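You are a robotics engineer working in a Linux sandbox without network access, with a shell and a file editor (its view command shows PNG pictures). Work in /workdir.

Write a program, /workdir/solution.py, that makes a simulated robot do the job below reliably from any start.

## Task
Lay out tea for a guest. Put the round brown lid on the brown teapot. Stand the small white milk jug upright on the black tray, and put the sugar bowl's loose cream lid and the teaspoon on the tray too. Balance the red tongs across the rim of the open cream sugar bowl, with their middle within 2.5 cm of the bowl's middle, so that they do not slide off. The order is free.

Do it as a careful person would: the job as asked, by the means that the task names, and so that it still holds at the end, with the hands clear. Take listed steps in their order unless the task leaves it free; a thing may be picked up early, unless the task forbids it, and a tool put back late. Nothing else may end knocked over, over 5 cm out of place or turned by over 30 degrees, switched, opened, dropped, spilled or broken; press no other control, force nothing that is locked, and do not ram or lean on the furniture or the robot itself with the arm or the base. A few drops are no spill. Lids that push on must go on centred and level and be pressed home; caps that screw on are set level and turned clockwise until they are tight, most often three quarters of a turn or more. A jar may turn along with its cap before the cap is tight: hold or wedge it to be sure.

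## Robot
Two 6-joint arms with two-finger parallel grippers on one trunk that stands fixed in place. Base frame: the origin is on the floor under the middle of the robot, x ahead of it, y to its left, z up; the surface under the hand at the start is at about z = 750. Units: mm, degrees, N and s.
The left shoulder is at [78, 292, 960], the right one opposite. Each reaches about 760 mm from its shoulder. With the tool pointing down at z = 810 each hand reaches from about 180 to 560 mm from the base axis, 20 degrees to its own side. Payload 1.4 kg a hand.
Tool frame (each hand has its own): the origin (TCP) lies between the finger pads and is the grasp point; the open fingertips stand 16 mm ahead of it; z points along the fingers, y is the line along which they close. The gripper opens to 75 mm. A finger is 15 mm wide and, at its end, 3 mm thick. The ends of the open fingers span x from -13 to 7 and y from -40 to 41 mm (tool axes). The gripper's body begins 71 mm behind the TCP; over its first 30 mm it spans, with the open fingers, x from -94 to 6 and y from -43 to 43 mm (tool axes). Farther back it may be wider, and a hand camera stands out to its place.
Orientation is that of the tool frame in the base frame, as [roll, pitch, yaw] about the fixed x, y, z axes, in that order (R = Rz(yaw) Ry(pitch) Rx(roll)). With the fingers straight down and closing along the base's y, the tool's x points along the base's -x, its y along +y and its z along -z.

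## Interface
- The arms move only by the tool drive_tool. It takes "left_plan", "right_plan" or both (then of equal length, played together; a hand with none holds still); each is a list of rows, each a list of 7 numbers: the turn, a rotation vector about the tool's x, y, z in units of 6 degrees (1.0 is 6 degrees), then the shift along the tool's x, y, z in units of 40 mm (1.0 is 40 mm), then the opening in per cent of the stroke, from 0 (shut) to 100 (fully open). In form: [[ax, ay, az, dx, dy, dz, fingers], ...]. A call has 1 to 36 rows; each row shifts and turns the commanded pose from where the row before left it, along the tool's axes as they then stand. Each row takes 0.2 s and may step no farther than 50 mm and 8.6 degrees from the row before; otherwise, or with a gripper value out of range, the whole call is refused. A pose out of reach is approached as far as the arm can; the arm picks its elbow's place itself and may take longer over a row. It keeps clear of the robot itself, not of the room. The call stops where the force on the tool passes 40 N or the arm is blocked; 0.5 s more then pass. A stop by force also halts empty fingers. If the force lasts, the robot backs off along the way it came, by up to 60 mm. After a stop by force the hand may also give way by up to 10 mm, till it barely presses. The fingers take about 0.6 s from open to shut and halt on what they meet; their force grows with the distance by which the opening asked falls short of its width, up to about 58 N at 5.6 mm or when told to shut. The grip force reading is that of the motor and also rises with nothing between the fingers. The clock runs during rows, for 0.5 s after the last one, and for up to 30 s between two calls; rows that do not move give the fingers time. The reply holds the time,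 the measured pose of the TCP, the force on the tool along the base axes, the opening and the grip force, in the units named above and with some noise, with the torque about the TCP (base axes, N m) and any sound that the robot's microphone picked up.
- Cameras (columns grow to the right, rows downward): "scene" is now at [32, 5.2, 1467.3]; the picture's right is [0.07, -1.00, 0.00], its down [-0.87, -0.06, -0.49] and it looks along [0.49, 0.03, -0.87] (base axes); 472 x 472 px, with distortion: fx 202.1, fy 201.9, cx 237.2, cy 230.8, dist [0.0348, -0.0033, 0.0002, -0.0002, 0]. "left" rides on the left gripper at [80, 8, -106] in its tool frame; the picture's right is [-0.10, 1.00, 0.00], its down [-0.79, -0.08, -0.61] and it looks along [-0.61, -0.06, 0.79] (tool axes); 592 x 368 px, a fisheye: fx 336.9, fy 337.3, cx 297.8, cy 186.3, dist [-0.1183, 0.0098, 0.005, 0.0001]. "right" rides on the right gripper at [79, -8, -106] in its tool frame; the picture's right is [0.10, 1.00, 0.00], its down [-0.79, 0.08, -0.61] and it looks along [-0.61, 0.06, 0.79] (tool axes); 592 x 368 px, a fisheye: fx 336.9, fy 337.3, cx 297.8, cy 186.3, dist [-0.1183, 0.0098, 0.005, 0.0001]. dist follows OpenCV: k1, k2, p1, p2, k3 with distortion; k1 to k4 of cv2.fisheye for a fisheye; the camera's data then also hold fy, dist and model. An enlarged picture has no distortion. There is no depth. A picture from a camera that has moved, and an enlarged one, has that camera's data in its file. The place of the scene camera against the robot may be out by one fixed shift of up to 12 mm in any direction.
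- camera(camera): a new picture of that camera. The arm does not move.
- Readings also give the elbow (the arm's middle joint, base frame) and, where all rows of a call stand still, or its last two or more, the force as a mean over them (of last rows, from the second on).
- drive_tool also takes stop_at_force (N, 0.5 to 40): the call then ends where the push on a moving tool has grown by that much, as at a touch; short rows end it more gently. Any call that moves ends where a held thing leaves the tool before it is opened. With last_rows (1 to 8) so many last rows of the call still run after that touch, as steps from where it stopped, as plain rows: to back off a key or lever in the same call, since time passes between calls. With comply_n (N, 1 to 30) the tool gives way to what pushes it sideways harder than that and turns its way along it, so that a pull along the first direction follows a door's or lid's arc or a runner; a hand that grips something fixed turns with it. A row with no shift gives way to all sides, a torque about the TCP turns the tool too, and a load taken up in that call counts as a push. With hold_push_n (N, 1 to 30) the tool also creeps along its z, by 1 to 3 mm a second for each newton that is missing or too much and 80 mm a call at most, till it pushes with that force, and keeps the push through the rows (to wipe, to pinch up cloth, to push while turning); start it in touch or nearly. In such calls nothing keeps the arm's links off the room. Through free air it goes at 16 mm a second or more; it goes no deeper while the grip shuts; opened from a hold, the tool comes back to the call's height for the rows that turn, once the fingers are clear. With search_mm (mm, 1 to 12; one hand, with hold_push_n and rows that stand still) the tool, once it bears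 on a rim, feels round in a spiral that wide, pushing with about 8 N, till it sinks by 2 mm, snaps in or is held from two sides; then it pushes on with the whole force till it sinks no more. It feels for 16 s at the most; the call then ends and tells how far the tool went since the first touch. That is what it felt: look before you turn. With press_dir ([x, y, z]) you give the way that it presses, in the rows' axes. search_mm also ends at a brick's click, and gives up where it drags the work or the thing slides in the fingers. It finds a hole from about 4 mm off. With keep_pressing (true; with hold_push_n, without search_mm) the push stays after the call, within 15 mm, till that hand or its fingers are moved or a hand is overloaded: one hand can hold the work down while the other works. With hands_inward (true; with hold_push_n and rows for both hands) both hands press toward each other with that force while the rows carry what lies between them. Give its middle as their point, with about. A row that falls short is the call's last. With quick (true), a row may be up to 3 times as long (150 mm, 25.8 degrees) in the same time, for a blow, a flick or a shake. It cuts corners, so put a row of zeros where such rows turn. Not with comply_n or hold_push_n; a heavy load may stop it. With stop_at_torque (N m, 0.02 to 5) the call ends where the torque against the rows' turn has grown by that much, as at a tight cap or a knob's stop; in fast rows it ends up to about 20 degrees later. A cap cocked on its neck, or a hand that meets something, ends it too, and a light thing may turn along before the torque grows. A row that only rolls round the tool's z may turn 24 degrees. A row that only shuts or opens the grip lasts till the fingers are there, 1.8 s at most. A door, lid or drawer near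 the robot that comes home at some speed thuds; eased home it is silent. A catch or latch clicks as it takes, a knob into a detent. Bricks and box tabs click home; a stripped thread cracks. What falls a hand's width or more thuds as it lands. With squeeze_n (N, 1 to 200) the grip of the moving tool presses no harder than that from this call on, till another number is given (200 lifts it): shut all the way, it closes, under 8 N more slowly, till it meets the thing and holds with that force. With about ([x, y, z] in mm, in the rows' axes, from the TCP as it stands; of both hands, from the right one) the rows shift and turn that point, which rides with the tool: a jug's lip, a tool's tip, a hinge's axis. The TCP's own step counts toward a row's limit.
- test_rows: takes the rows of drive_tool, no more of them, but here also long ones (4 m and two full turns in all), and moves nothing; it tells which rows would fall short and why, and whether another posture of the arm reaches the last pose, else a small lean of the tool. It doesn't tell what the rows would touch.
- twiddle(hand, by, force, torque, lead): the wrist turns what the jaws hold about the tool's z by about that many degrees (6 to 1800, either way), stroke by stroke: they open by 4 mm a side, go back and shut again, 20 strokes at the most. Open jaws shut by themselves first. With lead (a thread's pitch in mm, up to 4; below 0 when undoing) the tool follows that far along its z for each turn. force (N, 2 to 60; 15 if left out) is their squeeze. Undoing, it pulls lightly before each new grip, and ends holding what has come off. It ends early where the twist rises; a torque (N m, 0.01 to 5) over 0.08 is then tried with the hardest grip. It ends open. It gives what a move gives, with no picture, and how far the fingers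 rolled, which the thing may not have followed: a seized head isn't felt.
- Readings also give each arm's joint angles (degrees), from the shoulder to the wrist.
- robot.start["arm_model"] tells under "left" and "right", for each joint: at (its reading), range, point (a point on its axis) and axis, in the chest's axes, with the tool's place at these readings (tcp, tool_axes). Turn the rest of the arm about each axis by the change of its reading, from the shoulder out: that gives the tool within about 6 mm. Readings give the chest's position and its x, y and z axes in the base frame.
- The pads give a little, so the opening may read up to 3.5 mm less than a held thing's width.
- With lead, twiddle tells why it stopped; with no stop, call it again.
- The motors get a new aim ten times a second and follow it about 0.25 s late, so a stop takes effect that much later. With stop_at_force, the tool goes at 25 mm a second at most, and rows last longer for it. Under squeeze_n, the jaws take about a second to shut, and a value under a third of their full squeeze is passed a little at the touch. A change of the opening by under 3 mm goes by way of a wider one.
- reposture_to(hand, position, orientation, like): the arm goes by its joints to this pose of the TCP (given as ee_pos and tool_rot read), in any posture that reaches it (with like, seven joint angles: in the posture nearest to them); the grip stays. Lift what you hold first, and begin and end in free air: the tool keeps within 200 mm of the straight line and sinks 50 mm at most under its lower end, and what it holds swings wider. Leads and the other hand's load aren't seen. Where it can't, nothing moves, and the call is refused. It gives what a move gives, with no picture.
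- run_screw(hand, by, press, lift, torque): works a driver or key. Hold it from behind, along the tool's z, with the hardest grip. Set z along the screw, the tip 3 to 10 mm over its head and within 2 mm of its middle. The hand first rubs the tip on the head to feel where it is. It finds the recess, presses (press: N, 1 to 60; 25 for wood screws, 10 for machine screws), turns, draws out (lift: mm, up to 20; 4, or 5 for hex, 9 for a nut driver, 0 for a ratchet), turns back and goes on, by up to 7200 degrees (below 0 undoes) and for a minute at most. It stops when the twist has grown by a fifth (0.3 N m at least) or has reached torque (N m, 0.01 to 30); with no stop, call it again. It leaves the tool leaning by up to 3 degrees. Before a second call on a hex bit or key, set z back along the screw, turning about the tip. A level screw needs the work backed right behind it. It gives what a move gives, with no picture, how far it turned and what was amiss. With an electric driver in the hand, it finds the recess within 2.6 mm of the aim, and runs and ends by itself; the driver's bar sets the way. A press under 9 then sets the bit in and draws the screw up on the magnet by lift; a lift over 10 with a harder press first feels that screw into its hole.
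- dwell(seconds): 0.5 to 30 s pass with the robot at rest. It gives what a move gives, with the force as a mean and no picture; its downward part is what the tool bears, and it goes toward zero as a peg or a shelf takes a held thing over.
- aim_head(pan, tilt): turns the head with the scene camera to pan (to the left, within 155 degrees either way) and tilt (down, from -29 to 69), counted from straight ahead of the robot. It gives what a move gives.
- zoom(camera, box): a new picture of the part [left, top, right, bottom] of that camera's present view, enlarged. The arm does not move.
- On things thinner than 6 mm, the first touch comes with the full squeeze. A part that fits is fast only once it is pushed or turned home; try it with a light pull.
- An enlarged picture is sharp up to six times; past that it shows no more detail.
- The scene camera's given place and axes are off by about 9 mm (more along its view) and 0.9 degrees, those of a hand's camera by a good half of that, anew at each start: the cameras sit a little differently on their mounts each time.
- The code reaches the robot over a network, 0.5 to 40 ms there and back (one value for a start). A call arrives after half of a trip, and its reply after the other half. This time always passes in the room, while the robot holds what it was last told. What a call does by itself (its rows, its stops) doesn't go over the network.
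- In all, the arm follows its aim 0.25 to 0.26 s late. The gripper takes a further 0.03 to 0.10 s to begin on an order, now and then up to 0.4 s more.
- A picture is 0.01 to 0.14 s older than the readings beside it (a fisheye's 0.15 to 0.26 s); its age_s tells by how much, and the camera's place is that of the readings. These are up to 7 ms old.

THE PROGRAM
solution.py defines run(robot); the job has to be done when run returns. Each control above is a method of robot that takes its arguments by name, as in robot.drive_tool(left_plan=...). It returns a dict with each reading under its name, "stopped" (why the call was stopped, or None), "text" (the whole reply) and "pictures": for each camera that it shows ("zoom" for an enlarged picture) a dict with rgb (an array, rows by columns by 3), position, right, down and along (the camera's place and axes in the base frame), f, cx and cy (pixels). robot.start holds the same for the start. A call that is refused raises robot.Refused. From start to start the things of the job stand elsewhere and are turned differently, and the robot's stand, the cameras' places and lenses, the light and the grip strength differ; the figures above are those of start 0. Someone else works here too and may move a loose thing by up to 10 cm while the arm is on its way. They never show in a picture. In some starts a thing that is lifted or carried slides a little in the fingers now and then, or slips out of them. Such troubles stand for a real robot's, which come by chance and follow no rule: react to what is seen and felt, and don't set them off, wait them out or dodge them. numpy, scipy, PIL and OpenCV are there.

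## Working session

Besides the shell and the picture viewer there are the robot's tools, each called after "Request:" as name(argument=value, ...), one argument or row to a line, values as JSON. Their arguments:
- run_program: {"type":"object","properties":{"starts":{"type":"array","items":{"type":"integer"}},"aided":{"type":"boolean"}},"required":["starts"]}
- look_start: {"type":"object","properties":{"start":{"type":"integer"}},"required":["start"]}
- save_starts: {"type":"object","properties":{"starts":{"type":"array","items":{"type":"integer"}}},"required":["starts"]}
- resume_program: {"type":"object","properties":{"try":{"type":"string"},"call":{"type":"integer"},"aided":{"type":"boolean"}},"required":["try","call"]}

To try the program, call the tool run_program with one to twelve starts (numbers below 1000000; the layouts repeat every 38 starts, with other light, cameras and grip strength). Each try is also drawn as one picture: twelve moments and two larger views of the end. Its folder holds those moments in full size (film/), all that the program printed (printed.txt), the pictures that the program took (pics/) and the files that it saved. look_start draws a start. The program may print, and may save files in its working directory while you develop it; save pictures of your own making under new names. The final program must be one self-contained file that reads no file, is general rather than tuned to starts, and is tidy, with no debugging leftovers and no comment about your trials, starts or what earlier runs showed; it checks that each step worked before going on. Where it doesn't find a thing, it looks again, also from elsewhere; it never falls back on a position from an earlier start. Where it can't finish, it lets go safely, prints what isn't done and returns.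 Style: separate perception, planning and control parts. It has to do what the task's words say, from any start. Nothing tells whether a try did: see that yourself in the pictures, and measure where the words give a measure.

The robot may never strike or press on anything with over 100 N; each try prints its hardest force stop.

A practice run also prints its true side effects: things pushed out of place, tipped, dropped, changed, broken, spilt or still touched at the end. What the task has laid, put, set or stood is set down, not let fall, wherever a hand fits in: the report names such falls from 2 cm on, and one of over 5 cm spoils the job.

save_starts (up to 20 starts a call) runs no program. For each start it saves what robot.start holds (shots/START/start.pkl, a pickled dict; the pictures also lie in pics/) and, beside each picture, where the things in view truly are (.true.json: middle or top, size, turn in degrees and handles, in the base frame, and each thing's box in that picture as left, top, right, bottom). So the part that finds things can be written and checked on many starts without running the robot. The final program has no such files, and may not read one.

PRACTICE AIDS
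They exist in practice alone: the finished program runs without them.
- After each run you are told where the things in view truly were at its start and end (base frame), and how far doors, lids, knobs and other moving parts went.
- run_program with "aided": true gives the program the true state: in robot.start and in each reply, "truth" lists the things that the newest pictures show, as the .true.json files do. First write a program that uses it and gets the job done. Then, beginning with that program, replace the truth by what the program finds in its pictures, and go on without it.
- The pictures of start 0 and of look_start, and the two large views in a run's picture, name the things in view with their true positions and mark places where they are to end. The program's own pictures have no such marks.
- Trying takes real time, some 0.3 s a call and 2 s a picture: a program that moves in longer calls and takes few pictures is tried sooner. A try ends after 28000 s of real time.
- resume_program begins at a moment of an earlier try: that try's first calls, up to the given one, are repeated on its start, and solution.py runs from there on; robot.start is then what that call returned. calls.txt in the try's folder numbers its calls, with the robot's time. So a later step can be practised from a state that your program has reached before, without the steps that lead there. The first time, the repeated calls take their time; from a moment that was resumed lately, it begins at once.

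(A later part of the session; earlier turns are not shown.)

```bash
cd /workdir; cat parts/a_head.py parts/a_kin.py parts/a_models.py
```

```text
"""Lay out tea for a guest with a two-armed robot.

The head camera finds the things on the desk, and the hand cameras guide each grasp and each setting down.
The parts of this file are geometry, models, perception, calibration, planning, control and the job itself.
Lengths are in mm and angles in degrees, in the robot's base frame unless stated.
"""
import copy
from collections import Counter
from contextlib import suppress
from dataclasses import dataclass, field, replace

import cv2
import numpy as np
from scipy.interpolate import CubicSpline
from scipy.spatial.transform import Rotation

# ======================================================================================
# Geometry
# ======================================================================================

HANDS = ('left', 'right')
DESK = 750.0
UP = np.array([0.0, 0.0, 1.0])


def vec(*values):
    return np.array(values, float)


def turn(rotvec):
    """Rotation matrix of a rotation vector in degrees."""
    return cv2.Rodrigues(np.radians(np.asarray(rotvec, float)))[0]


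def rotvec_of(matrix):
    return np.degrees(Rotation.from_matrix(matrix).as_rotvec())


def yawed(angle):
    return turn([0.0, 0.0, angle])


def heading(angle):
    """Level unit vector(s) at the given yaw."""
    a = np.radians(angle)
    return np.stack([np.cos(a), np.sin(a), 0 * a], -1)


def bearing(v):
    return np.degrees(np.arctan2(v[..., 1], v[..., 0]))


def wrap(angle):
    return (angle + 180.0) % 360.0 - 180.0


def level(v):
    return np.asarray(v, float) * [1.0, 1.0, 0.0]


def span(v):
    """Level length of vector(s)."""
    return np.hypot(v[..., 0], v[..., 1])


def unit(v):
    return v / (np.linalg.norm(v, axis=-1, keepdims=True) + 1e-9)


def ramp(x, zero, one):
    """0 at `zero`, 1 at `one`, straight between them and flat beyond."""
    return np.clip((x - zero) / (one - zero), 0.0, 1.0)


def line(a, b, count):
    return np.linspace(vec(*a), vec(*b), count)


def combinations(*axes):
    """Every combination of values, as one flat array for each axis."""
    return [a.ravel().astype(float) for a in np.meshgrid(*axes)]


def block(xs, ys, zs):
    """The points of a grid."""
    return np.stack(combinations(xs, ys, zs), -1)


def pointing(yaw, pitch):
    """Tool axes with the fingers `pitch` off straight down towards `yaw`, closing level."""
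    yaw, pitch = np.broadcast_arrays(np.radians(yaw), np.radians(pitch))
    cy, sy, cp, sp = np.cos(yaw), np.sin(yaw), np.cos(pitch), np.sin(pitch)
    return np.stack([np.stack([-cp * cy, -cp * sy, -sp], -1),
                     np.stack([-sy, cy, 0 * cy], -1),
                     np.stack([sp * cy, sp * sy, -cp], -1)], -1)


@dataclass
class Pose:
    """A place `p` and axes `R` (as columns)."""
    p: np.ndarray
    R: np.ndarray

    def __matmul__(self, other):
        return Pose(self.p + self.R @ other.p, self.R @ other.R)

    def inverse(self):
        return Pose(-self.R.T @ self.p, self.R.T)

    def apply(self, points):
        return np.asarray(points) @ self.R.T + self.p

    def local(self, points):
        return (np.asarray(points) - self.p) @ self.R

    def shifted(self, by):
        return Pose(self.p + by, self.R)

    def spun(self, angle):
        """The pose turned about the vertical through its own place."""
        return Pose(self.p, yawed(angle) @ self.R)

    def angle_to(self, other):
        return np.linalg.norm(rotvec_of(self.R.T @ other.R))

    def toward(self, other, share):
        return Pose(self.p + share * (other.p - self.p), turn(share * rotvec_of(other.R @ self.R.T)) @ self.R)


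STILL = Pose(np.zeros(3), np.eye(3))
ROUND = heading(np.arange(0.0, 360.0, 5.0))


def standing(x, y, z=DESK, yaw=0.0):
    return Pose(vec(x, y, z), yawed(yaw))


# ---- The arms: joints are base, shoulder, elbow, wrist pitch, wrist side and roll ----

SHOULDERS = {'left': vec(60, 300, 960), 'right': vec(60, -300, 960)}
SHOULDER_OUT, UPPER_ARM, FOREARM, WRIST_LINK = 20.0, 264.0, vec(245, 60), 74.0
WRIST_TO_TCP = vec(44, 0, 166.3)


def joints_for(hand, p, R):
    """Joint angles for TCP places and axes (any number), and by how many mm the arm could stretch further."""
    wrist = p - R @ WRIST_TO_TCP - SHOULDERS[hand]
    base = bearing(wrist)
    out, z = heading(base), R[..., 2]
    pitch = np.arctan2((z * out).sum(-1), -z[..., 2])
    side = np.arcsin(np.clip((z * heading(base + 90)).sum(-1), -1, 1))
    ahead = np.cos(pitch)[..., None] * out + np.sin(pitch)[..., None] * UP
    roll = np.arctan2(-(R[..., 1] * ahead).sum(-1), -(R[..., 0] * ahead).sum(-1))
    r, h = span(wrist) - SHOULDER_OUT - WRIST_LINK * np.sin(pitch), wrist[..., 2] + WRIST_LINK * np.cos(pitch)
    a, b, d = UPPER_ARM, np.hypot(*FOREARM), np.hypot(r, h)
    bend = np.arccos(np.clip((d * d - a * a - b * b) / (2 * a * b), -1, 1))
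    shoulder = np.arctan2(r, h) - np.arctan2(b * np.sin(bend), a + b * np.cos(bend))
    elbow = bend + np.arctan2(FOREARM[1], FOREARM[0])
    angles = [np.radians(base), shoulder, elbow, np.pi - pitch - shoulder - elbow, side, roll]
    return np.degrees(np.stack(angles, -1)), a + b - d


def pose_at(hand, joints):
    """The TCP's pose at the given joint angles."""
    base, shoulder, elbow, wrist, side, roll = joints
    slants = np.radians(np.cumsum([90, shoulder - 90, elbow, -90, 90 + wrist]))
    lengths = vec(SHOULDER_OUT, UPPER_ARM, *FOREARM, WRIST_LINK)
    R = pointing(base, 180 - shoulder - elbow - wrist) @ turn([-side, 0, 0]) @ turn([0, 0, -roll])
    return Pose(SHOULDERS[hand] + lengths @ np.sin(slants) * heading(base) + lengths @ np.cos(slants) * UP
                + R @ WRIST_TO_TCP, R)


# ======================================================================================
# Models of the things and of the gripper
# ======================================================================================

TEAPOT, POT_LID, JUG, BOWL_LID, BOWL, TONGS, SPOON, TRAY = (
    'teapot', 'teapot lid', 'milk jug', 'sugar bowl lid', 'sugar bowl', 'tongs', 'teaspoon', 'tray')
LIDS = (POT_LID, BOWL_LID)
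TRAY_HALF = vec(161, 112)
TRAY_FLOOR, TRAY_RIM = DESK + 5, DESK + 22
TONGS_MIDDLE = vec(1, 4, 0)
# How high the teapot bears its lid, and the sugar bowl the tongs.
POT_LID_SEAT, TONGS_SEAT = 84.0, 59.0


@dataclass(frozen=True)
class Ring:
    """The outer (side 1) or inner (side -1) outline of a ring-shaped bead; `layer` is higher inside it."""
    radius: float
    tube: float
    height: float
    side: int = 1
    layer: str = 'light'


RIMS = {
    POT_LID: (Ring(33.9, 2.5, 7.8, 1, 'red'),),
    BOWL_LID: (Ring(36.8, 2.3, 7.9),),
    TEAPOT: (Ring(33.7, 1.4, 89.3, -1, 'dark'),),
    BOWL: (Ring(37.2, 1.7, 63.3, -1, 'dark'), Ring(37.0, 1.7, 63.3)),
    JUG: (Ring(29.8, 1.4, 98.6, -1, 'dark'), Ring(29.3, 1.4, 98.6)),
}
# The lids' knobs, the teapot lid's skirt and the jug's foot.
BEADS = {
    POT_LID: (Ring(3.3, 6.0, 34.0), Ring(29.6, 1.0, 0.3)),
    BOWL_LID: (Ring(3.8, 5.7, 30.3),),
    JUG: (Ring(28.0, 3.0, 3.0),),
}
# Heights and radii of each round thing's flank.
FLANKS = {
    POT_LID: ((10.5, 13, 16, 18.5, 20), (34.6, 29.7, 23.4, 15, 7)),
    BOWL_LID: ((10, 12, 14, 16, 17), (38, 32, 24, 15, 7)),
    TEAPOT: ((5, 15, 27, 39, 51, 63, 73, 81, 85), (41.9, 48.3, 55.1, 58.3, 58.3, 55.4, 52, 47.3, 42.5)),
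    BOWL: ((8, 18, 28, 38, 48, 59), (35, 41.2, 44.4, 43.9, 41.4, 39.3)),
    JUG: ((8, 20, 32, 44, 56, 68, 80, 94), (31.5, 35, 37.5, 36.8, 34.2, 31.3, 29.6, 30)),
}


def lies_flat(pose):
    return pose.R[2, 2] > 0.997


def rim_centre(name, pose):
    return pose.apply(RIMS[name][0].height * UP)


def lid_on(teapot):
    return standing(*teapot.apply(POT_LID_SEAT * UP))


def on_tray(tray, points, margin=0.0):
    return bool(np.all(np.abs(tray.local(points)[..., :2]) < TRAY_HALF - 4 - margin))


def support_of(name, z):
    """The thing that bears another whose foot is at height z; None for the desk or the tray."""
    return {POT_LID: TEAPOT, TONGS: BOWL}.get(name) if z > DESK + 30 else None


# ---- Room taken up by the things ----

def post(radius, top):
    return (0, 0, 0, 0, radius, top)


# Each thing as upright solids: the ends (x, y) of a stroke, its radius and its top, in the thing's frame.
SHAPES = {
    TEAPOT: [post(59, 68), post(53, 81), post(47, 89), post(37, 94), (55, 0, 98, 0, 8, 89), (-55, 0, -101, 0, 11, 95)],
    POT_LID: [post(36.5, 12), post(26, 19), post(10, 40)],
    BOWL_LID: [post(39.5, 12), post(26, 16), post(10, 36)],
    JUG: [post(37.5, 55), post(33, 72), post(31, 100), (36, 0, 71, 0, 7, 89), (-28, 0, -33, 0, 7, 100)],
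    BOWL: [post(44.5, 50), post(40, 65)],
    TONGS: [(-86, 0, 77, 22, 8, 30), (-86, 0, 77, -22, 8, 30)],
    SPOON: [(-66, 0, 25, 0, 5, 13), (38, 0, 56, 0, 14, 14)],
    TRAY: [(-158, y, 158, y, 3, 22) for y in (-109, 109)] + [(x, -109, x, 109, 3, 22) for x in (-158, 158)],
}
JUG_HANDLE_AND_SPOUT = slice(3, 5)
ROBOT_BASE = np.array([(65, -460, 65, 460, 100, 905)], float)
# All the room in which a loose thing might stand.
ANYWHERE = np.array([(400, 0, 400, 0, 900, DESK + 85)])


def solids_of(name, pose, parts=slice(None)):
    shape = np.array(SHAPES[name], float)[parts]
    ends = [pose.apply(np.c_[shape[:, i:i + 2], 0 * shape[:, 0]])[:, :2] for i in (0, 2)]
    return np.c_[ends[0], ends[1], shape[:, 4], shape[:, 5] + pose.p[2]]


def obstacles(things, *left_out):
    solids = [solids_of(name, pose) for name, pose in things.items() if name not in left_out]
    return np.concatenate([ROBOT_BASE] + solids)


def beside_and_above(points, solids):
    """Level distance and height of points (..., n, 3) from each solid, as two (..., n, solids) arrays."""
    points, solids = points.astype(np.float32)[..., None], solids.astype(np.float32)
    x, y = points[..., 0, :] - solids[:, 0], points[..., 1, :] - solids[:, 1]
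    dx, dy = solids[:, 2] - solids[:, 0], solids[:, 3] - solids[:, 1]
    share = np.clip((x * dx + y * dy) / (dx * dx + dy * dy + 1e-6), 0, 1)
    return np.sqrt((x - share * dx) ** 2 + (y - share * dy) ** 2) - solids[:, 4], points[..., 2, :] - solids[:, 5]


def clearance(points, solids):
    return np.maximum(*beside_and_above(points, solids)).min((-1, -2))


def underside(name):
    """Points round the lower outline of a thing, in its own frame."""
    points = []
    for x0, y0, x1, y1, radius, _ in SHAPES[name]:
        stroke = line((x0, y0, 0), (x1, y1, 0), 1 + int(np.hypot(x1 - x0, y1 - y0) / 18))
        points.append((stroke[:, None] + radius * ROUND[::6 if len(stroke) == 1 else 18]).reshape(-1, 3))
    return np.concatenate(points)


# The spoon's lower outline from the end of its handle to the tip of its bowl.
SPOON_KEEL = np.r_[line((-68, 0, 0), (18, 0, 8), 29), line((21, 0, 7), (45, 0, 0), 9), line((48, 0, 0), (66, 0, 6), 7)]


def spoon_at_rest(pose, tray, balance):
    """How the spoon lies on desk, tray and the tray's rim, if its weight acts at x = `balance`."""
    inward = (TRAY_HALF - np.abs(tray.local(pose.apply(SPOON_KEEL))[:, :2])).min(1)
    lift = np.select([inward > 6, inward > 0], [TRAY_FLOOR, TRAY_RIM], DESK) - SPOON_KEEL[:, 2]
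    x = SPOON_KEEL[:, 0]
    back, front = x < balance, x > balance
    slopes = (lift[front] - lift[back, None]) / (x[front] - x[back, None])
    heights = lift[back, None] + slopes * (balance - x[back, None])
    slope = slopes.flat[heights.argmax()]
    R = yawed(bearing(pose.R[:, 0])) @ turn([0, -np.degrees(np.arctan(slope)), 0])
    return Pose(vec(*pose.p[:2], heights.max() - slope * balance), R)


# ---- The gripper, in tool axes ----

FULL_GAP = 75.0
PAD = vec(0, 0, 10)
FINGER_APEXES = np.array([(5.7, -39.3, 16.0), (5.7, 39.3, 16.0)])
# Sections of a finger: z, least and greatest x, and thickness.
FINGER = vec((16, -6, 6.5, 3), (0, -21, 6.5, 7.5), (-20, -40, 6.5, 13), (-40, -68, 6.5, 19), (-62, -94, 7, 26))


def finger_points(gap, sign):
    """Points along the edges of one finger, in tool axes."""
    z = np.r_[16:-63:-6.0]
    low, high, thick = (np.interp(-z, -FINGER[:, 0], FINGER[:, i]) for i in (1, 2, 3))
    return np.concatenate([np.c_[x, sign * (gap / 2 + y + 0 * z), z] for x in (low, high) for y in (0, thick)])


def hand_points(gap):
    """Points on the fingers, the gripper's body and its camera, in tool axes."""
    fingers = np.r_[finger_points(gap, -1)[::2], finger_points(gap, 1)[::2]]
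    return np.r_[fingers, block(np.linspace(-94, 6, 5), np.linspace(-45, 45, 5), [-70]),
                 block([-94, -44, 6], [-45, 45], [-100]), block([-76, -12], [-32, 32], [-135, -170]),
                 block([70, 88, 106], [-22, 0, 22], [-92, -128]), block([25, 48], [-15, 15], [-104])]
```

```bash
cd /workdir; cat parts/b_view.py parts/c_rims.py
```

```text
# ======================================================================================
# Perception
# ======================================================================================

class View:
    """A picture with its camera: projects points, casts rays and holds derived images."""

    def __init__(self, picture):
        self.rgb = np.asarray(picture['rgb'], np.float32)
        u, _, v = np.linalg.svd(np.c_[picture['right'], picture['down'], picture['along']])
        self.pose = Pose(vec(*picture['position']), u @ v)
        self.focal = vec(picture['f'], picture.get('fy', picture['f']))
        self.centre = vec(picture['cx'], picture['cy'])
        self.dist = picture.get('dist')
        self.fisheye = picture.get('model') == 'fisheye'
        self.valid = np.ones(self.rgb.shape[:2], bool)
        self.layers = {}

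    def seen_from(self, pose):
        """The same picture, taken to be seen from another camera pose."""
        other = copy.copy(self)
        other.pose = pose
        return other

    def project(self, points):
        q = self.pose.local(points)
        x, y, z, k = q[..., 0], q[..., 1], q[..., 2], self.dist
        if self.fisheye:
            r = np.hypot(x, y)
            t = np.minimum(np.arctan2(r, z), 1.6)
            scale = t * (1 + k[0] * t**2 + k[1] * t**4 + k[2] * t**6 + k[3] * t**8) / np.maximum(r, 1e-9)
            u, v = x * scale, y * scale
        else:
            u, v = x / np.maximum(z, 1.0), y / np.maximum(z, 1.0)
            if k is not None:
                r2 = np.minimum(u * u + v * v, 5.0)
                scale = 1 + k[0] * r2 + k[1] * r2**2 + k[4] * r2**3
                u, v = (u * scale + 2 * k[2] * u * v + k[3] * (r2 + 2 * u * u),
                        v * scale + k[2] * (r2 + 2 * v * v) + 2 * k[3] * u * v)
        return np.stack([u, v], -1) * self.focal + self.centre

    def rays(self, pixels):
        n, k = (np.atleast_2d(pixels) - self.centre) / self.focal, self.dist
        if self.fisheye:
            r = np.linalg.norm(n, axis=1)
            t = r.copy()
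            for _ in range(20):
                t = r / (1 + k[0] * t**2 + k[1] * t**4 + k[2] * t**6 + k[3] * t**8)
            d = np.c_[n * (np.sin(t) / np.maximum(r, 1e-9))[:, None], np.cos(t)]
        else:
            if k is not None:
                n = cv2.undistortPoints(n[:, None], np.eye(3), np.array(k))[:, 0]
            d = np.c_[n, np.ones(len(n))]
        return d / np.linalg.norm(d, axis=1)[:, None] @ self.pose.R.T

    def at_height(self, pixels, z):
        d = self.rays(pixels)
        return self.pose.p + d * ((z - self.pose.p[2]) / d[:, 2])[:, None]

    def shows(self, pixels, border=1):
        height, width = self.valid.shape
        u, v = pixels[..., 0], pixels[..., 1]
        inside = (u >= border) & (u <= width - 1 - border) & (v >= border) & (v <= height - 1 - border)
        return inside & self.valid[np.clip(v, 0, height - 1).astype(int), np.clip(u, 0, width - 1).astype(int)]

    def layer(self, name):
        """One colour feature as an image, on a log scale on which the desk is about zero."""
        if name not in self.layers:
            self.layers[name] = np.ascontiguousarray(LAYERS[name](self), np.float32)
        return self.layers[name]

    def values(self, name, points):
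        """A layer's values at 3D points; NaN where they are out of view."""
        pixels = self.project(points)
        return np.where(self.shows(pixels), sample(self.layer(name), pixels), np.nan)

    def without(self, layer):
        """The same view with the places where a layer is high marked as not valid."""
        other = copy.copy(self)
        other.valid = self.valid & (cv2.dilate(self.layer(layer), np.ones((7, 7))) < 0.5)
        return other


def sample(image, pixels):
    grid = np.clip(pixels, -9, 9999).astype(np.float32).reshape(-1, pixels.shape[-2], 2)
    found = cv2.remap(image, grid[..., 0], grid[..., 1], cv2.INTER_LINEAR, borderMode=cv2.BORDER_REPLICATE)
    return found.reshape(pixels.shape[:-1] + image.shape[2:])


def blur(image, sigma):
    return cv2.GaussianBlur(image, (0, 0), sigma)


def log_colour(view):
    """Log colour relative to the desk, which is the commonest of the brighter colours."""
    pixels = view.rgb[view.valid][::7]
    desk = np.median(pixels[pixels.sum(1) >= np.percentile(pixels.sum(1), 45)], 0)
    return np.log((blur(view.rgb, 0.8) / desk + 0.07) / 1.07)


def glints(view):
    """Where a small highlight on something dark is near."""
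    light, patch = view.layer('light'), cv2.getStructuringElement(cv2.MORPH_ELLIPSE, (13, 13))
    ground = cv2.morphologyEx(light, cv2.MORPH_OPEN, patch)
    return cv2.dilate(ramp(light - ground, 0.4, 0.9) * ramp(light, -0.6, -0.1) * ramp(ground, -0.4, -0.7), patch)


def edge_directions(view, faint):
    """Edges as (cos, sin) of twice their normal's angle, at most of unit length; `faint` ones get half that."""
    dy, dx = np.gradient(view.layer('colour'), axis=(0, 1))
    dx, dy = (np.dstack([d / 1.7, 1.15 * (d - d.mean(2, keepdims=True))]) for d in (dx, dy))
    xx, yy, xy = (blur((a * b).sum(2), 1.0) for a, b in ((dx, dx), (dy, dy), (dx, dy)))
    return np.dstack([xx - yy, 2 * xy]) / (xx + yy + faint**2)[..., None] * view.valid[..., None]


LAYERS = {
    'colour': log_colour,
    'light': lambda v: np.log(np.exp(v.layer('colour')).mean(2)),
    'dark': lambda v: -v.layer('light'),
    'red': lambda v: v.layer('colour')[..., 0] - v.layer('colour')[..., 1],
    'blue': lambda v: v.layer('colour')[..., 2] - v.layer('colour')[..., 0],
    'brown': lambda v: ramp(v.layer('red'), 0.15, 0.3) * ramp(v.layer('blue'), -0.25, -0.45),
    'scarlet': lambda v: ramp(v.layer('red'), 0.6, 1.1),
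    'red, not brown': lambda v: ramp(2 * v.layer('red') + v.layer('blue'), 0.3, 0.65),
    'black': lambda v: ramp(v.layer('light'), -0.8, -1.4),
    'china': lambda v: ramp(v.layer('blue'), 0.03, 0.15) + 0.5 * ramp(v.layer('light'), 0.0, 0.3),
    'edges': lambda v: edge_directions(v, 0.02),
    'bold edges': lambda v: edge_directions(v, 0.08),
    'glint': glints,
}


def plan_view(views, eye, x_range, y_range, step=1.0, z=DESK):
    """Redraw views that share one eye as if it looked straight down; a pixel is `step` mm at height z."""
    xs, ys = np.arange(x_range[1], x_range[0], -step), np.arange(y_range[1], y_range[0], -step)
    grid = np.stack(np.broadcast_arrays(xs[:, None], ys[None, :], z), -1)
    total, weight = np.zeros(grid.shape, np.float32), np.zeros(grid.shape[:2], np.float32)
    for view in views:
        pixels = view.project(grid)
        size = vec(*view.rgb.shape[1::-1])
        inward = np.minimum(pixels, size - pixels).min(-1)
        w = view.shows(pixels) * np.clip(inward / 20, 0.01, 1) * (view.focal[0] / 200) ** 4
        total += w[..., None] * sample(view.rgb, pixels)
        weight += w
    plan = View(dict(rgb=total / np.maximum(weight, 1e-9)[..., None], position=eye,
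                     right=[0, -1, 0], down=[-1, 0, 0], along=[0, 0, -1], f=(eye[2] - z) / step,
                     cx=(ys[0] - eye[1]) / step, cy=(xs[0] - eye[0]) / step))
    plan.valid = weight > 0
    return plan


def match_exposure(tile, overview):
    """Scale an enlarged picture's colours to those of the whole picture."""
    height, width = tile.rgb.shape[:2]
    pixels = np.stack(np.meshgrid(np.arange(4.0, width, 8), np.arange(4.0, height, 8)), -1)
    there = overview.project(tile.pose.p + 1000 * tile.rays(pixels.reshape(-1, 2))).reshape(pixels.shape)
    own = sample(blur(tile.rgb, 3), pixels).reshape(-1, 3)
    other = sample(overview.rgb, there).reshape(-1, 3)
    good = (np.minimum(own, other).min(1) > 25) & (np.maximum(own, other).max(1) < 240)
    if good.sum() > 50:
        tile.rgb = tile.rgb * np.median(other[good] / own[good], 0)


# ---- Round things are found and measured by their outlines ----

def ring_contour(ring, eye):
    """Where sight lines from an eye graze a ring, and the normals there; all in the thing's frame."""
    around = ROUND if ring.radius > 10 else ROUND[::3]
    circle = ring.radius * around + ring.height * UP
    sight = circle - eye
    normals = unit(np.abs(sight[:, 2:]) * around - np.sign(sight[:, 2:]) * (sight * around).sum(1, keepdims=True) * UP)
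    return circle + ring.side * ring.tube * normals, normals


def flank_contour(flank, eye):
    profile = CubicSpline(*flank)
    z = np.linspace(flank[0][0], flank[0][-1], 26)
    radius, slope = profile(z), profile(z, 1)
    cosine = (radius - slope * (z - eye[2])) / span(eye)
    grazed = np.tile(np.abs(cosine) < 1, 2)
    angle = np.degrees(np.arccos(np.clip(cosine, -1, 1)))
    around = heading(bearing(eye) + np.r_[angle, -angle])[grazed]
    z, radius, slope = (np.tile(a, 2)[grazed, None] for a in (z, radius, slope))
    return radius * around + z * UP, unit(around - slope * UP)


def hidden_by(name, pose, eye, points, margin):
    """Which points a round thing's body, grown by `margin`, hides from an eye."""
    (heights, radii), rim = FLANKS[name], RIMS[name][0]
    if name in LIDS:
        heights, radii = (0, 6, 6.5, *heights, 40), (32, 32, rim.radius + rim.tube, *radii, 7)
    probes = pose.local(points + np.arange(2, 130, 1.5)[:, None, None] * unit(eye - points))
    outside = np.maximum(np.maximum(heights[0] - probes[..., 2], probes[..., 2] - heights[-1]),
                         span(probes) - np.interp(probes[..., 2], heights, radii))
    return outside.min(0) < margin


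def contours(view, name, pose, close, before=()):
    """A round thing's outlines as (layer, points, normals) in its own frame.

    From afar these are its rims. From close by they are all its outlines that neither the thing itself nor the
    (name, pose) pairs in `before` hide, and they may be lighter or darker than their background.
    """
    eye = pose.local(view.pose.p)
    if not close:
        return [(ring.layer, *ring_contour(ring, eye)) for ring in RIMS[name]]
    parts = [ring_contour(ring, eye) for ring in RIMS[name] + BEADS.get(name, ())] + [flank_contour(FLANKS[name], eye)]
    points, normals = map(np.concatenate, zip(*parts))
    hidden = hidden_by(name, pose, view.pose.p, pose.apply(points), -1.0)
    for other in before:
        hidden |= hidden_by(*other, view.pose.p, pose.apply(points), 1.5)
    return [('colour', points[~hidden], normals[~hidden])]


def drawn(view, pose, points, normals):
    """The pixels of contour points and their normals in the picture."""
    pixels = view.project(pose.apply(points))
    return pixels, unit(view.project(pose.apply(points + 0.1 * normals)) - pixels)


def outline(view, ring, pose):
    return drawn(view, pose, *ring_contour(ring, pose.local(view.pose.p)))


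def trace(view, layer, pixels, normals, reach):
    """The offsets along their normals of the steps in the picture near some pixels; NaN where there is none."""
    steps = np.arange(-reach - 1, reach + 1.01, 0.5)
    probes = pixels[:, None] + steps[None, :, None] * normals[:, None]
    along = normals[:, None, ::-1] * [1, -1]
    sideways = (-1.5, 0, 1.5) if layer == 'colour' else (0,)
    profile = np.mean([sample(view.layer(layer), probes + side * along) for side in sideways], 0)
    fall = profile[:, :-2] - profile[:, 2:]
    if layer == 'colour':
        fall = np.sqrt((fall**2).mean(-1) + 4 * fall.var(-1))
    best = np.argmax(fall * np.exp(-0.5 * (steps[1:-1] / reach) ** 2), 1)
    rows, inner = np.arange(len(fall)), np.clip(best, 1, fall.shape[1] - 2)
    before, peak, after = fall[rows, inner - 1], fall[rows, inner], fall[rows, inner + 1]
    fine = np.clip(0.5 * (before - after) / np.minimum(before - 2 * peak + after, -1e-6), -1, 1)
    good = view.shows(probes).all(1) & (best == inner) & (peak > 0.015)
    return np.where(good, steps[1:-1][inner] + 0.5 * fine, np.nan)


@dataclass
class Sighting:
    """A round thing as measured in one view, and the share of its outlines that the picture bears out."""
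    pose: Pose
    support: float


def fit_round(view, name, guess, rise=0.0, lean=0.0, close=False, before=()):
    """Fit a round thing's pose to its outlines; `rise` (mm) and `lean` (degrees) say how far those may differ."""
    pivot = RIMS[name][0].height * UP
    spread = vec(20.0, 20.0, max(rise, 0.01), max(lean, 0.01), max(lean, 0.01))

    def posed(x):
        x = x * spread
        R = guess.R @ turn([x[3], x[4], 0.0])
        return Pose(guess.apply(pivot + x[:3]) - R @ pivot, R)

    def gaps(x):
        return ((view.project(posed(x).apply(points)) - found) * across).sum(1)

    x = np.zeros(5)
    for reach in (5, 3, 2):
        traced = []
        for layer, points, normals in contours(view, name, posed(x), close, before):
            pixels, across = drawn(view, posed(x), points, normals)
            traced.append((points, across, pixels + trace(view, layer, pixels, across, reach)[:, None] * across))
        points, across, found = map(np.concatenate, zip(*traced))
        count, good = len(points), np.isfinite(found[:, 0])
        points, across, found = points[good], across[good], found[good]
        for _ in range(4):
            miss = gaps(x)
            slope = np.stack([gaps(x + 0.01 * e) - miss for e in np.eye(5)], 1) / 0.01
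            weight = 2 / (1 + (miss / (0.3 * reach)) ** 2)
            x -= np.linalg.solve(slope.T * weight @ slope + np.eye(5), slope.T @ (weight * miss) + x)
    return Sighting(posed(x), (np.abs(gaps(x)) < 0.9).sum() / count)


def edge_weights(view, pose, points, normals):
    """What an image of edge directions holds where its edges run along an outline."""
    x, y = drawn(view, pose, points, normals)[1].T
    return np.c_[x * x - y * y, 2 * x * y]


def weighted_mean(view, image, points, weights):
    """The mean of an image times weights over points (..., n, 3); it counts for less where few are in view."""
    pixels = view.project(points)
    shown = view.shows(pixels)
    values = (sample(image, pixels).reshape(*shown.shape, -1) * weights).sum(-1)
    return (values * shown).sum(-1) / np.maximum(shown.sum(-1), 0.6 * len(weights))


def agreement(view, name, pose, before=(), shifts=np.zeros((1, 3)), spread=0.5):
    """How well a close view's edges run along a round thing's outlines, up to 1, for each shift of the thing."""
    _, points, normals = contours(view, name, pose, True, before)[0]
    return weighted_mean(view, blur(view.layer('edges'), spread), pose.apply(points) + shifts[:, None],
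                         edge_weights(view, pose, points, normals))


def sight_close(view, name, guess, reach, rise=4.0, lean=0.5, before=()):
    """The best sighting of a round thing within `reach` mm of a guess in a hand view."""
    steps = np.arange(-reach, reach + 0.1, 2.0)
    shifts = block(steps, steps, np.arange(-1.5 * rise, 1.5 * rise + 0.1, 2))
    votes = agreement(view, name, guess, before, shifts, 2.0) - 0.016 * (shifts[:, 2] / max(rise, 1)) ** 2
    found = []
    for _ in range(3):
        shift = shifts[votes.argmax()]
        votes[np.linalg.norm(shifts - shift, axis=1) < 7] = -1
        pose = fit_round(view, name, guess.shifted(shift), rise, lean, True, before).pose
        found.append(Sighting(pose, agreement(view, name, pose, before)[0]))
    return max(found, key=lambda seen: seen.support)


def slopes(view, layer):
    """Directions in which a layer falls, as two images of at most unit length."""
    key = 'slopes ' + layer
    if key not in view.layers:
        dy, dx = np.gradient(blur(view.layer(layer), 1.2))
        length = np.hypot(dx, dy) + 0.012
        view.layers[key] = np.stack([-dx, -dy]) / length * view.valid
    return view.layers[key]


def rim_votes(view, name, pose, reach=None):
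    """How well the rim fits, from -1 to 1, when shifted by whole pixels; the middle is the unshifted rim.

    With no `reach` the result is as large as the picture and holds the fit of a rim centred on each pixel.
    """
    votes = 0.0
    for ring in RIMS[name]:
        pixels, normals = outline(view, ring, pose)
        middle = np.round(view.project(pose.apply(ring.height * UP))).astype(int)
        offsets = np.clip(np.round(pixels).astype(int) - middle, -300, 300)
        half = np.abs(offsets).max()
        for image, weights in zip(slopes(view, ring.layer), normals.T):
            kernel = np.zeros((2 * half + 1,) * 2, np.float32)
            np.add.at(kernel, (offsets[:, 1] + half, offsets[:, 0] + half), weights / len(ROUND) / len(RIMS[name]))
            if reach is None:
                votes = votes + cv2.filter2D(image, -1, kernel, borderType=cv2.BORDER_CONSTANT)
            else:
                size = 2 * (reach + half) + 1
                shift = np.float32([[1, 0, reach + half - middle[0]], [0, 1, reach + half - middle[1]]])
                votes = votes + cv2.matchTemplate(cv2.warpAffine(image, shift, (size, size)), kernel, cv2.TM_CCORR)
    return votes


def peaks(image, count, apart):
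    """The pixels of the highest values, at least `apart` pixels from each other."""
    image, found = image.copy(), []
    for _ in range(count):
        pixel = cv2.minMaxLoc(image)[3]
        found.append(vec(*pixel))
        cv2.circle(image, pixel, apart, -9.0, -1)
    return found


def disc_colour(view, pose, height, inner, outer):
    """Median light, red and blue over a ring-shaped patch of a thing."""
    points = pose.apply(np.linspace(inner, outer, 6)[:, None, None] * ROUND[::2] + height * UP)
    return vec(*[np.nanmedian(np.r_[view.values(name, points).ravel(), 0]) for name in ('light', 'red', 'blue')])


# Lowest and highest light, red and blue inside each rim.
RIM_COLOURS = {
    POT_LID: ((-1.25, 0.23, -1.0), (-0.3, 0.5, -0.45)),
    BOWL_LID: ((0.05, -0.15, 0.02), (0.8, 0.03, 0.25)),
    TEAPOT: ((-3.0, 0.1, -1.2), (-1.6, 0.9, -0.1)),
    BOWL: ((-1.1, -0.12, -0.2), (0.0, 0.08, 0.3)),
    JUG: ((-1.2, -0.12, 0.04), (-0.1, 0.04, 0.35)),
}


def has_colour(view, name, pose, height):
    lowest, highest = RIM_COLOURS[name]
    colour = disc_colour(view, pose, height, 8, RIMS[name][0].radius - 7)
    return np.all(colour > lowest) and np.all(colour < highest)


def find_round(plan, name, others=()):
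    """The likeliest pose of a round thing anywhere on the desk in a plan view, but not at one of `others`; or None."""
    height = RIMS[name][0].height
    votes = rim_votes(plan, name, standing(*plan.pose.p[:2]))
    best, best_score = None, 0.38
    for pixel in peaks(votes, 12, 20):
        pose = standing(*plan.at_height(pixel, DESK + height)[0, :2])
        if has_colour(plan, name, pose, height) and all(span(pose.p - other.p) > 45 for other in others):
            pose = fit_round(plan, name, pose).pose
            score = agreement(plan, name, pose, spread=1.0)[0]
            if score > best_score:
                best, best_score = standing(*pose.p[:2]), score
    return best
```

```bash
cd /workdir; cat parts/d_stencil.py parts/e_hand.py parts/e_scene.py
```

```text
# ---- Other things are found by stencils: points that lie on them and points that lie beside them ----

def oval(x, along, across, z, count):
    return vec(x, 0, z) + heading(np.arange(count) * 360.0 / count) * [along, across, 0]


def both_sides(points):
    return np.r_[points, points * [1, -1, 1]]


def sides(weight, points):
    """An outline along a line of points and its mirror image."""
    return weight, both_sides(points), both_sides(unit(np.cross(UP, np.gradient(points, axis=0))))


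def frame(half_x, half_y, z):
    side = np.r_[line((-half_x, half_y, z), (half_x, half_y, z), 24), line((half_x, 0, z), (half_x, half_y, z), 8),
                 line((-half_x, 0, z), (-half_x, half_y, z), 8)]
    return both_sides(side)


@dataclass(frozen=True, eq=False)
class Stencil:
    """Groups of (layer, weight, points) and outlines as (weight, points, normals), in the thing's frame."""
    groups: tuple
    outlines: tuple = ()

    def terms(self, view, pose):
        """(layer, points, weights) for a thing at a pose; its score is the sum of their weighted means."""
        areas = [(layer, pose.apply(points), np.full((len(points), 1), weight))
                 for layer, weight, points in self.groups]
        edges = [('bold edges', pose.apply(points), weight * edge_weights(view, pose, points, normals))
                 for weight, points, normals in self.outlines]
        return areas + edges

    def score(self, view, pose, shifts, spins):
        """Scores of a pose for every shift (n, 3) and turn about the vertical (m,), as an (m, n) array."""
        return np.stack([sum(weighted_mean(view, view.layer(layer), points + shifts[:, None], weights)
                             for layer, points, weights in self.terms(view, pose.spun(spin))) for spin in spins])

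    def refine(self, view, guess, reach, swing):
        """The best pose and its score within `reach` mm and `swing` degrees of a guess."""
        pose = guess
        for _ in range(3):
            steps = np.linspace(-reach, reach, 2 * int(np.clip(reach / 2, 3, 12)) + 1)
            spins = np.linspace(-swing, swing, 2 * int(np.clip(swing / 2.5, 2, 8)) + 1)
            shifts = block(steps, steps, [0])
            scores = self.score(view, pose, shifts, spins)
            i, j = np.unravel_index(scores.argmax(), scores.shape)
            pose = pose.spun(spins[i]).shifted(shifts[j])
            reach, swing = steps[1] - steps[0], spins[1] - spins[0]
        return pose, scores.max()

    def search(self, plan, z, yaws, shrink=2, count=3):
        """The best few (pose, score) anywhere in a plan view, best first."""
        middle, half = vec(*plan.pose.p[:2], z), (250 if shrink > 2 else 120) // shrink
        size, images, maps = 2 * half + 1, {}, []
        for layer in {term[0] for term in self.terms(plan, standing(*middle))}:
            image = np.atleast_3d(plan.layer(layer)) * plan.valid[..., None]
            images[layer] = [blur(channel, 0.8 * shrink)[::shrink, ::shrink].copy() for channel in cv2.split(image)]
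        for yaw in yaws:
            kernels = {layer: np.zeros((size, size, len(images[layer])), np.float32) for layer in images}
            for layer, points, weights in self.terms(plan, standing(*middle, yaw)):
                offsets = np.round((plan.project(points) - plan.project(middle)) / shrink).astype(int) + half
                np.add.at(kernels[layer], (offsets[:, 1], offsets[:, 0]), weights / len(points))
            maps.append(sum(cv2.filter2D(image, -1, kernel, borderType=cv2.BORDER_CONSTANT)
                            for layer in images for image, kernel in zip(images[layer], cv2.split(kernels[layer]))))
        found = []
        for pixel in peaks(np.max(maps, 0), count, 14 // shrink + 5):
            yaw = yaws[np.argmax([m[int(pixel[1]), int(pixel[0])] for m in maps])]
            found.append(self.refine(plan, standing(*plan.at_height(pixel * shrink, z)[0], yaw), 14, 5))
        return sorted(found, key=lambda item: -item[1])


# The tongs' red hinge end and tips, and the ground round them and between their arms.
TONGS_RED = np.r_[both_sides(np.r_[line((-62, 7, 17), (18, 16, 17), 20), line((56, 21, 17), (78, 22, 17), 8)]),
                  line((-88, 0, 17), (-68, 0, 17), 6)]
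TONGS_GROUND = np.r_[both_sides(np.r_[line((-62, 19, 17), (18, 28, 17), 10), line((30, 18, 17), (42, 19, 17), 4),
                                      line((92, 16, 17), (92, 28, 17), 3)]),
                     line((0, 0, 17), (80, 0, 17), 10), line((-102, -4, 17), (-102, 4, 17), 3)]
SPOON_HANDLE = np.r_[line((-66, 4.8, 3), (-40, 4, 5), 7), line((-36, 3.9, 5), (18, 2.2, 10), 12)]
SPOON_BOWL = oval(46, 23, 14, 11, 28)[1:13]
STENCILS = {
    TONGS: Stencil((('scarlet', 1.0, TONGS_RED), ('scarlet', -0.5, TONGS_GROUND))),
    SPOON: Stencil((('glint', 0.2, oval(46, 5, 3, 5, 6)), ('scarlet', -1.5, oval(46, 12, 7, 5, 12))),
                   (sides(0.5, SPOON_HANDLE), sides(0.5, SPOON_BOWL), sides(-0.2, line((-96, 4, 2), (-78, 4, 2), 5)))),
    TRAY: Stencil((('black', 0.5, frame(*TRAY_HALF - 4, 14)), ('black', 0.5, frame(*TRAY_HALF - 14, 10)),
                   ('black', -0.4, frame(*TRAY_HALF + 5, 14)), ('black', -0.3, frame(*TRAY_HALF + 16, 10)))),
}

# Handles and spouts tell which way the teapot and the jug are turned.
POT_HANDLE = vec((64, 0, 82), (78, 0, 83), (91, 0, 77), (99, 0, 64), (99, 0, 50), (90, 0, 37), (76, 0, 29))
POT_SPOUT = line((-66, 0, 44), (-103, 0, 89), 7)
JUG_HANDLE = vec((38, 0, 84), (48, 0, 86), (58, 0, 83), (67, 0, 74), (71, 0, 62), (68, 0, 50), (58, 0, 39))
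JUG_SPOUT = both_sides(line((-37.5, 1, 98.5), (-32, 8.5, 98.5), 5))
YAW_STENCILS = {
    TEAPOT: Stencil((('brown', 1.0, POT_HANDLE), ('brown', 1.0, POT_SPOUT),
                     ('brown', -0.4, both_sides(np.r_[POT_HANDLE[2:5], POT_SPOUT[3:]] + [0, 20, 0])))),
    JUG: Stencil((('china', 0.2, JUG_HANDLE), ('china', -0.15, both_sides(JUG_HANDLE + [0, 13, 0])),
                  ('light', 1.0, JUG_SPOUT), ('light', -1.0, line((-29, -5, 98.5), (-29, 5, 98.5), 5))),
                 (sides(0.6, line((-37, 2, 99), (-27, 14, 99), 7)),
                  sides(-0.6, line((-29.5, 1, 99), (-29, 6, 99), 3)))),
}


def find_yaw(plan, name, place):
    yaws = np.arange(0.0, 360.0, 3.0)
    return yaws[YAW_STENCILS[name].score(plan, standing(*place), np.zeros((1, 3)), yaws).argmax()]


# ---- The gripper in its own camera ----

def hide_gripper(view, mount, gap):
    """Mark the fingers, the gripper's body and the lens's dark corners as not valid in a hand view."""
    own = view.seen_from(mount)
    height, width = view.valid.shape
    mask = np.zeros((height, width), np.uint8)
    body = np.concatenate([line((x, -70, -62), (x, 70, -62), 9) for x in (7, -94)])
    for part in (finger_points(gap, -1), finger_points(gap, 1), body):
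        cv2.fillConvexPoly(mask, cv2.convexHull(np.round(own.project(part)).astype(np.int32)), 1)
    u, v = np.meshgrid(np.arange(width), np.arange(height))
    view.valid = (cv2.dilate(mask, np.ones((7, 7))) == 0) & (np.hypot(u - view.centre[0], v - view.centre[1]) < 315)


def find_mount(views, mount):
    """The camera's place in tool axes, from where the open fingertips show in several of its pictures."""
    brightest = np.max([view.rgb.mean(2) for view in views], 0)
    own = views[0].seen_from(mount)
    across, offsets = [], []
    for apex in FINGER_APEXES:
        corner = own.project(apex) - 36
        grid = corner + np.stack(np.meshgrid(np.arange(0, 72, 0.25), np.arange(0, 84, 0.25)), -1)
        patch = sample(brightest, grid)
        dark = patch < (np.percentile(patch, 4) + np.percentile(patch, 70)) / 2
        labels = cv2.connectedComponents(dark.astype(np.uint8))[1]
        finger = labels == np.argmax(np.bincount(labels[-1][dark[-1]], minlength=2))
        top = np.argmax(finger.any(1))
        ray = own.rays(vec(grid[top:top + 4][finger[top:top + 4]][:, 0].mean(), grid[top, 0, 1]))[0]
        across.append(np.eye(3) - np.outer(ray, ray))
        offsets.append(across[-1] @ apex)
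    place = np.linalg.lstsq(np.concatenate(across), np.concatenate(offsets), rcond=None)[0]
    miss = np.linalg.norm(np.concatenate(across) @ place - np.concatenate(offsets))
    return Pose(place, mount.R) if miss < 2.0 and np.linalg.norm(place - mount.p) < 28 else None


# ---- The whole desk ----

# The height at which each thing that may stand on the tray shows best.
SEEN_AT = {JUG: 98.6, BOWL_LID: 8.0, POT_LID: 8.0, SPOON: 8.0, TONGS: 17.0}


def at_level(view, name, pose, z):
    """The pose of a thing seen at `pose` if it truly stands at height z."""
    x, y, _ = view.at_height(view.project(pose.apply(SEEN_AT[name] * UP)), z + SEEN_AT[name])[0]
    return Pose(vec(x, y, z), pose.R)


def still_at(plan, name, guess, reach=12, before=()):
    """The pose of a round thing that a plan view shows near a guess, or None."""
    seen = guess and sight_close(plan, name, guess, reach, 0.0, 0.0, before)
    return standing(*seen.pose.p) if seen and seen.support > 0.55 else None


def find_teapot(plan, known):
    """The teapot's pose and whether its lid is on it; the pose is None if it isn't found."""
    if pose := find_round(plan, TEAPOT):
        return pose, False
    blobs = peaks(blur(plan.layer('brown'), 25), 2, 90)
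    guesses = [standing(*plan.at_height(pixel, DESK + 55)[0, :2]) for pixel in blobs]
    for guess in filter(None, [known] + guesses):
        lid = lid_on(guess)
        pose = still_at(plan, POT_LID, lid, 20) or still_at(plan, TEAPOT, guess, 20, [(POT_LID, lid)])
        if pose and has_colour(plan, POT_LID, lid_on(teapot := standing(*pose.p[:2])), 8):
            return teapot, True
    return None, False


def desk_outline(plan):
    """The convex outline, in pixels, of the largest desk-coloured patch of a plan view."""
    grey = (np.abs(plan.layer('red')) < 0.12) & (np.abs(plan.layer('blue')) < 0.2)
    plain = cv2.erode((plan.valid & grey & (plan.layer('light') > -0.45)).astype(np.uint8), np.ones((7, 7)))
    patches = cv2.findContours(plain, cv2.RETR_EXTERNAL, cv2.CHAIN_APPROX_SIMPLE)[0]
    return cv2.convexHull(max(patches, key=cv2.contourArea, default=np.zeros((1, 1, 2), np.int32)))


def find_spoon(plan, things, known, doubts, least):
    """The likeliest spoon that scores at least `least`, or None.

    It lies on the desk or the tray, clear of the other things, with like ground on both sides. The place
    where it last was speaks for it; the places in `doubts`, which a close look has shown empty, against it.
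    """
    others, desk, best = obstacles(things, TRAY), desk_outline(plan), None
    found = STENCILS[SPOON].search(plan, DESK, np.arange(0, 360, 5.0), count=10)
    if known:
        found.append(STENCILS[SPOON].refine(plan, at_level(plan, SPOON, known, DESK), 20, 12))
    for pose, score in found:
        ground = [np.nan_to_num(plan.values('light', pose.apply(line((-60, y, 0), (10, y, 0), 15)))) for y in (-10, 10)]
        score -= 0.3 * min(abs(np.median(ground[0] - ground[1])), 1)
        score += 0.15 * bool(known and span(pose.p - known.p) < 25)
        score -= 0.2 * sum(span(pose.p - place) < 25 for place in doubts)
        lies = (cv2.pointPolygonTest(desk, plan.project(pose.p).tolist(), True) > 8
                or (TRAY in things and on_tray(things[TRAY], pose.p)))
        if score > least and lies and clearance(pose.apply(line((-60, 0, 0), (60, 0, 0), 13)), others) > -2:
            best, least = pose, score
    dbg('  spoon', least)
    return best


def rest_spoon(plan, pose, tray):
    """The pose of a spoon that was found as if it lay on the desk, though it may lie on the tray or over its rim."""
    found = []
    for balance in (-5.5, 25.5):
        guess = pose
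        for reach in (16, 6):
            guess, score = STENCILS[SPOON].refine(plan, spoon_at_rest(guess, tray, balance), reach, 8)
        found.append((score, guess))
    return max(found, key=lambda item: item[0])[1]


def find_tray(plan, known):
    """The likeliest tray, or None; the place where it last was speaks for it."""
    found = [(score + 0.15 * bool(known and span(pose.p - known.p) < 25), pose)
             for pose, score in STENCILS[TRAY].search(plan, DESK, np.arange(0, 180, 4.0), shrink=4)]
    score, pose = max(found, key=lambda item: item[0])
    return pose if score > 0.55 else None


def find_tongs(plan, things):
    pose, score = STENCILS[TONGS].search(plan, DESK, np.arange(0, 360, 7.5))[0]
    if score < 0.35:
        return None
    raised = at_level(plan, TONGS, pose, DESK + TONGS_SEAT)
    if BOWL in things and span(raised.p - things[BOWL].p) < 55:
        pose, score = STENCILS[TONGS].refine(plan, raised, 12, 5)
    dbg('  tongs', score)
    return pose


def read_desk(plan, known, doubts, least):
    """The poses of all things of the job that a plan view shows; `known` tells where they last were."""
    things, plain = {}, plan.without('scarlet')
    if tray := find_tray(plan, known.get(TRAY)):
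        things[TRAY] = tray
    for name in (BOWL, JUG, BOWL_LID):
        others = [pose for other, pose in things.items() if pose and other != TRAY]
        things[name] = still_at(plain, name, known.get(name)) or find_round(plain, name, others)
    things[TEAPOT], covered = find_teapot(plan, known.get(TEAPOT))
    things[POT_LID] = lid_on(things[TEAPOT]) if covered else find_round(plan, POT_LID)
    things = {name: pose for name, pose in things.items() if pose}
    for name in YAW_STENCILS.keys() & things.keys():
        things[name] = standing(*things[name].p, find_yaw(plan, name, things[name].p))
    if tongs := find_tongs(plan, things):
        things[TONGS] = tongs
    if spoon := find_spoon(plan, things, known.get(SPOON), doubts, least):
        things[SPOON] = rest_spoon(plan, spoon, tray) if tray else spoon
    for name in (SEEN_AT.keys() - {SPOON}) & things.keys():
        if tray and things[name].p[2] < TRAY_FLOOR and on_tray(tray, things[name].p):
            things[name] = at_level(plan, name, things[name], TRAY_FLOOR)
    return things


def bare_places(plan):
    """Places on the near part of the desk round which a plan view shows nothing but the desk."""
    places = block(np.arange(300, 541, 30), np.arange(-150, 301, 30), [DESK])
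    patch = np.r_[25 * ROUND[::6], 50 * ROUND[::3], 75 * ROUND[::2]] + places[:, None]
    limits = {'light': 0.6, 'red': 0.12, 'blue': 0.2}
    odd = sum(np.abs(plan.values(layer, patch)) > limit for layer, limit in limits.items())
    return places[(odd > 0).mean(1) < 0.05]


# ---- Close looks ----

def sight_tipped(view, name, place, reach):
    """A lid that may lie askew, as on the edge of the teapot's opening or on another thing."""
    guesses = [standing(*place)] + [Pose(place + 4 * UP, turn(16 * axis)) for axis in ROUND[::9]]
    return max((sight_close(view, name, guess, reach, 4.0, 4.0) for guess in guesses), key=lambda seen: seen.support)


def locate(view, name, things, reach, before=()):
    """The pose of a thing within about `reach` mm of its known place in a hand view, or None."""
    guess = things[name]
    if support_of(name, guess.p[2]) == TEAPOT:
        seen = sight_tipped(view, name, lid_on(things[TEAPOT]).p, 12)
        return seen.pose if seen.support > 0.35 else None
    if name in RIMS:
        view = view.without('scarlet')
        seen = sight_close(view, name, guess, reach, 4.0, 0.5, before)
        pose = guess.shifted(rim_centre(name, seen.pose) - rim_centre(name, guess))
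        dbg('  locate', name, seen.support, pose.p - guess.p, seen.pose.R[:2, 2])
        if name in LIDS and seen.support < 0.7:
            tipped = sight_tipped(view, name, guess.p, reach)
            dbg('  tipped', tipped.support, tipped.pose.p - guess.p, tipped.pose.R[:2, 2])
            if tipped.support > max(seen.support + 0.12, 0.55):
                return tipped.pose
        return pose if seen.support > 0.45 else None
    x, y, z = guess.p
    plan = plan_view([view], view.pose.p, (x - 130, x + 130), (y - 130, y + 130), z=z + SEEN_AT[name])
    plan.valid = cv2.erode(plan.valid.astype(np.uint8), np.ones((5, 5))) > 0
    pose, score = STENCILS[name].refine(plan, guess, reach, reach / (7 if lies_flat(guess) else 3))
    dbg('  locate', name, score, pose.p - guess.p, wrap(bearing(pose.R[:, 0]) - bearing(guess.R[:, 0])))
    return pose if score > (0.4 if name == SPOON else 0.3) else None


def grazing_error(tool):
    """How much nearer the teapot's opening seems than it is, where a flat hand sees it nearly edge on."""
    return 7 * ramp(np.degrees(np.arcsin(-tool.R[2, 0])), 46, 61)


def lid_is_seated(view, teapot):
    """Whether a hand view shows the lid level and, across the line of sight, where it sits on the teapot."""
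    lid = sight_tipped(view, POT_LID, lid_on(teapot).p, 12)
    pot = sight_close(view, TEAPOT, teapot, 10, 3.0, 0.5, [(POT_LID, lid.pose)])
    centre = rim_centre(POT_LID, lid.pose)
    off = np.cross(centre - rim_centre(POT_LID, lid_on(pot.pose)), unit(centre - view.pose.p))
    tilt = np.degrees(np.arccos(lid.pose.R[2, 2]))
    dbg('  check lid', lid.support, tilt, pot.support, np.linalg.norm(off))
    return bool(lid.support > 0.35 and tilt < 5 and np.linalg.norm(off) < 7)


def tray_is_at(view, tray, place, before):
    """Whether the tray's sides near a place are where expected, as far as the things in `before` leave them in view."""
    brightness = blur(view.rgb.mean(2), 2)
    for outward in heading(vec(0, 90, 180, 270)):
        edge = (outward + np.linspace(-0.8, 0.8, 17)[:, None] * np.cross(UP, outward)) * [*TRAY_HALF, 0]
        probes = tray.apply(edge + vec(-20 * outward + 10 * UP, 20 * outward, 20 * outward + 20 * UP)[:, None])
        pixels = view.project(probes)
        shown = view.shows(pixels).all(0) & (span(tray.apply(edge) - place) < 150)
        shown &= clearance(probes[1][:, None], ROBOT_BASE) > 15
        for other in before:
            shown &= ~hidden_by(*other, view.pose.p, probes.reshape(-1, 3), 4.0).reshape(3, -1).any(0)
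        inside, *outside = sample(brightness, pixels)[:, shown]
        dbg('  tray', shown.sum(), np.sum(np.max(outside, 0) > 1.5 * inside + 8))
        if shown.sum() > 4 and np.mean(np.max(outside, 0) > 1.5 * inside + 8) < 0.3:
            return False
    return True


# ---- Things in the hand; views and poses are in tool axes ----

def pivoted(held, angle):
    """A held thing's pose once it has turned between the pads."""
    R = turn([0, angle, 0])
    return Pose(PAD - R @ PAD, R) @ held


def round_in_hand(view, name, held):
    """How a round thing sits in the hand now, turned or slid down; as before if the view doesn't tell.

    The jug's rim shows nearly edge on and says little about its tilt, so it takes more to believe that it has turned.
    """
    reach, rise, lean, caution, most_slide = (6, 2.0, 0.5, 0.02, 21) if name == JUG else (10, 5.0, 5.0, 0.005, 0)
    rated = []
    for angle, slide in zip(*combinations(np.arange(-24, 25, 8), np.arange(0, most_slide + 1, 7))):
        seen = sight_close(view, name, pivoted(held.shifted(-slide * held.R[:, 2]), angle), reach, rise, lean)
        rated.append((seen.support - caution * abs(angle) - 0.005 * slide, seen))
    seen = max(rated, key=lambda item: item[0])[1]
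    dbg('  held', seen.support, seen.pose.apply(GRIPS[name].point), 'tilt', rotvec_of(seen.pose.R @ held.R.T))
    return seen.pose if seen.support > 0.45 else held


def tongs_in_hand(view, first, held):
    """How the squeezed tongs sit in the hand now, given the view and their pose from when they were grasped."""
    def red_along(view, pose):
        pixels = view.project(pose.apply(strip))
        red = sample(view.layer('red, not brown'), pixels).max(0)
        return np.where(pixels[..., 1].min(0) > 0, red, np.nan)

    def slid(angle, x, z):
        return pivoted(held, angle).shifted(vec(x, 0, z))

    strip = block(np.arange(-120, 121, 1.5), np.arange(-12, 13, 2), [18]).reshape(13, -1, 3)
    red, best = red_along(first, held), np.zeros(3)
    for step in (3, 1):
        slides = best + step * block(np.arange(-12, 13), np.arange(-4, 5), np.arange(-2, 4))
        misfits = vec(*[np.nanmean((red_along(view, slid(*slide)) - red) ** 2) for slide in slides])
        best = slides[np.argmin(misfits + slides**2 @ [2e-5, 1e-4, 2e-4])]
    dbg('  held', best, misfits.min())
    return slid(*best)
```

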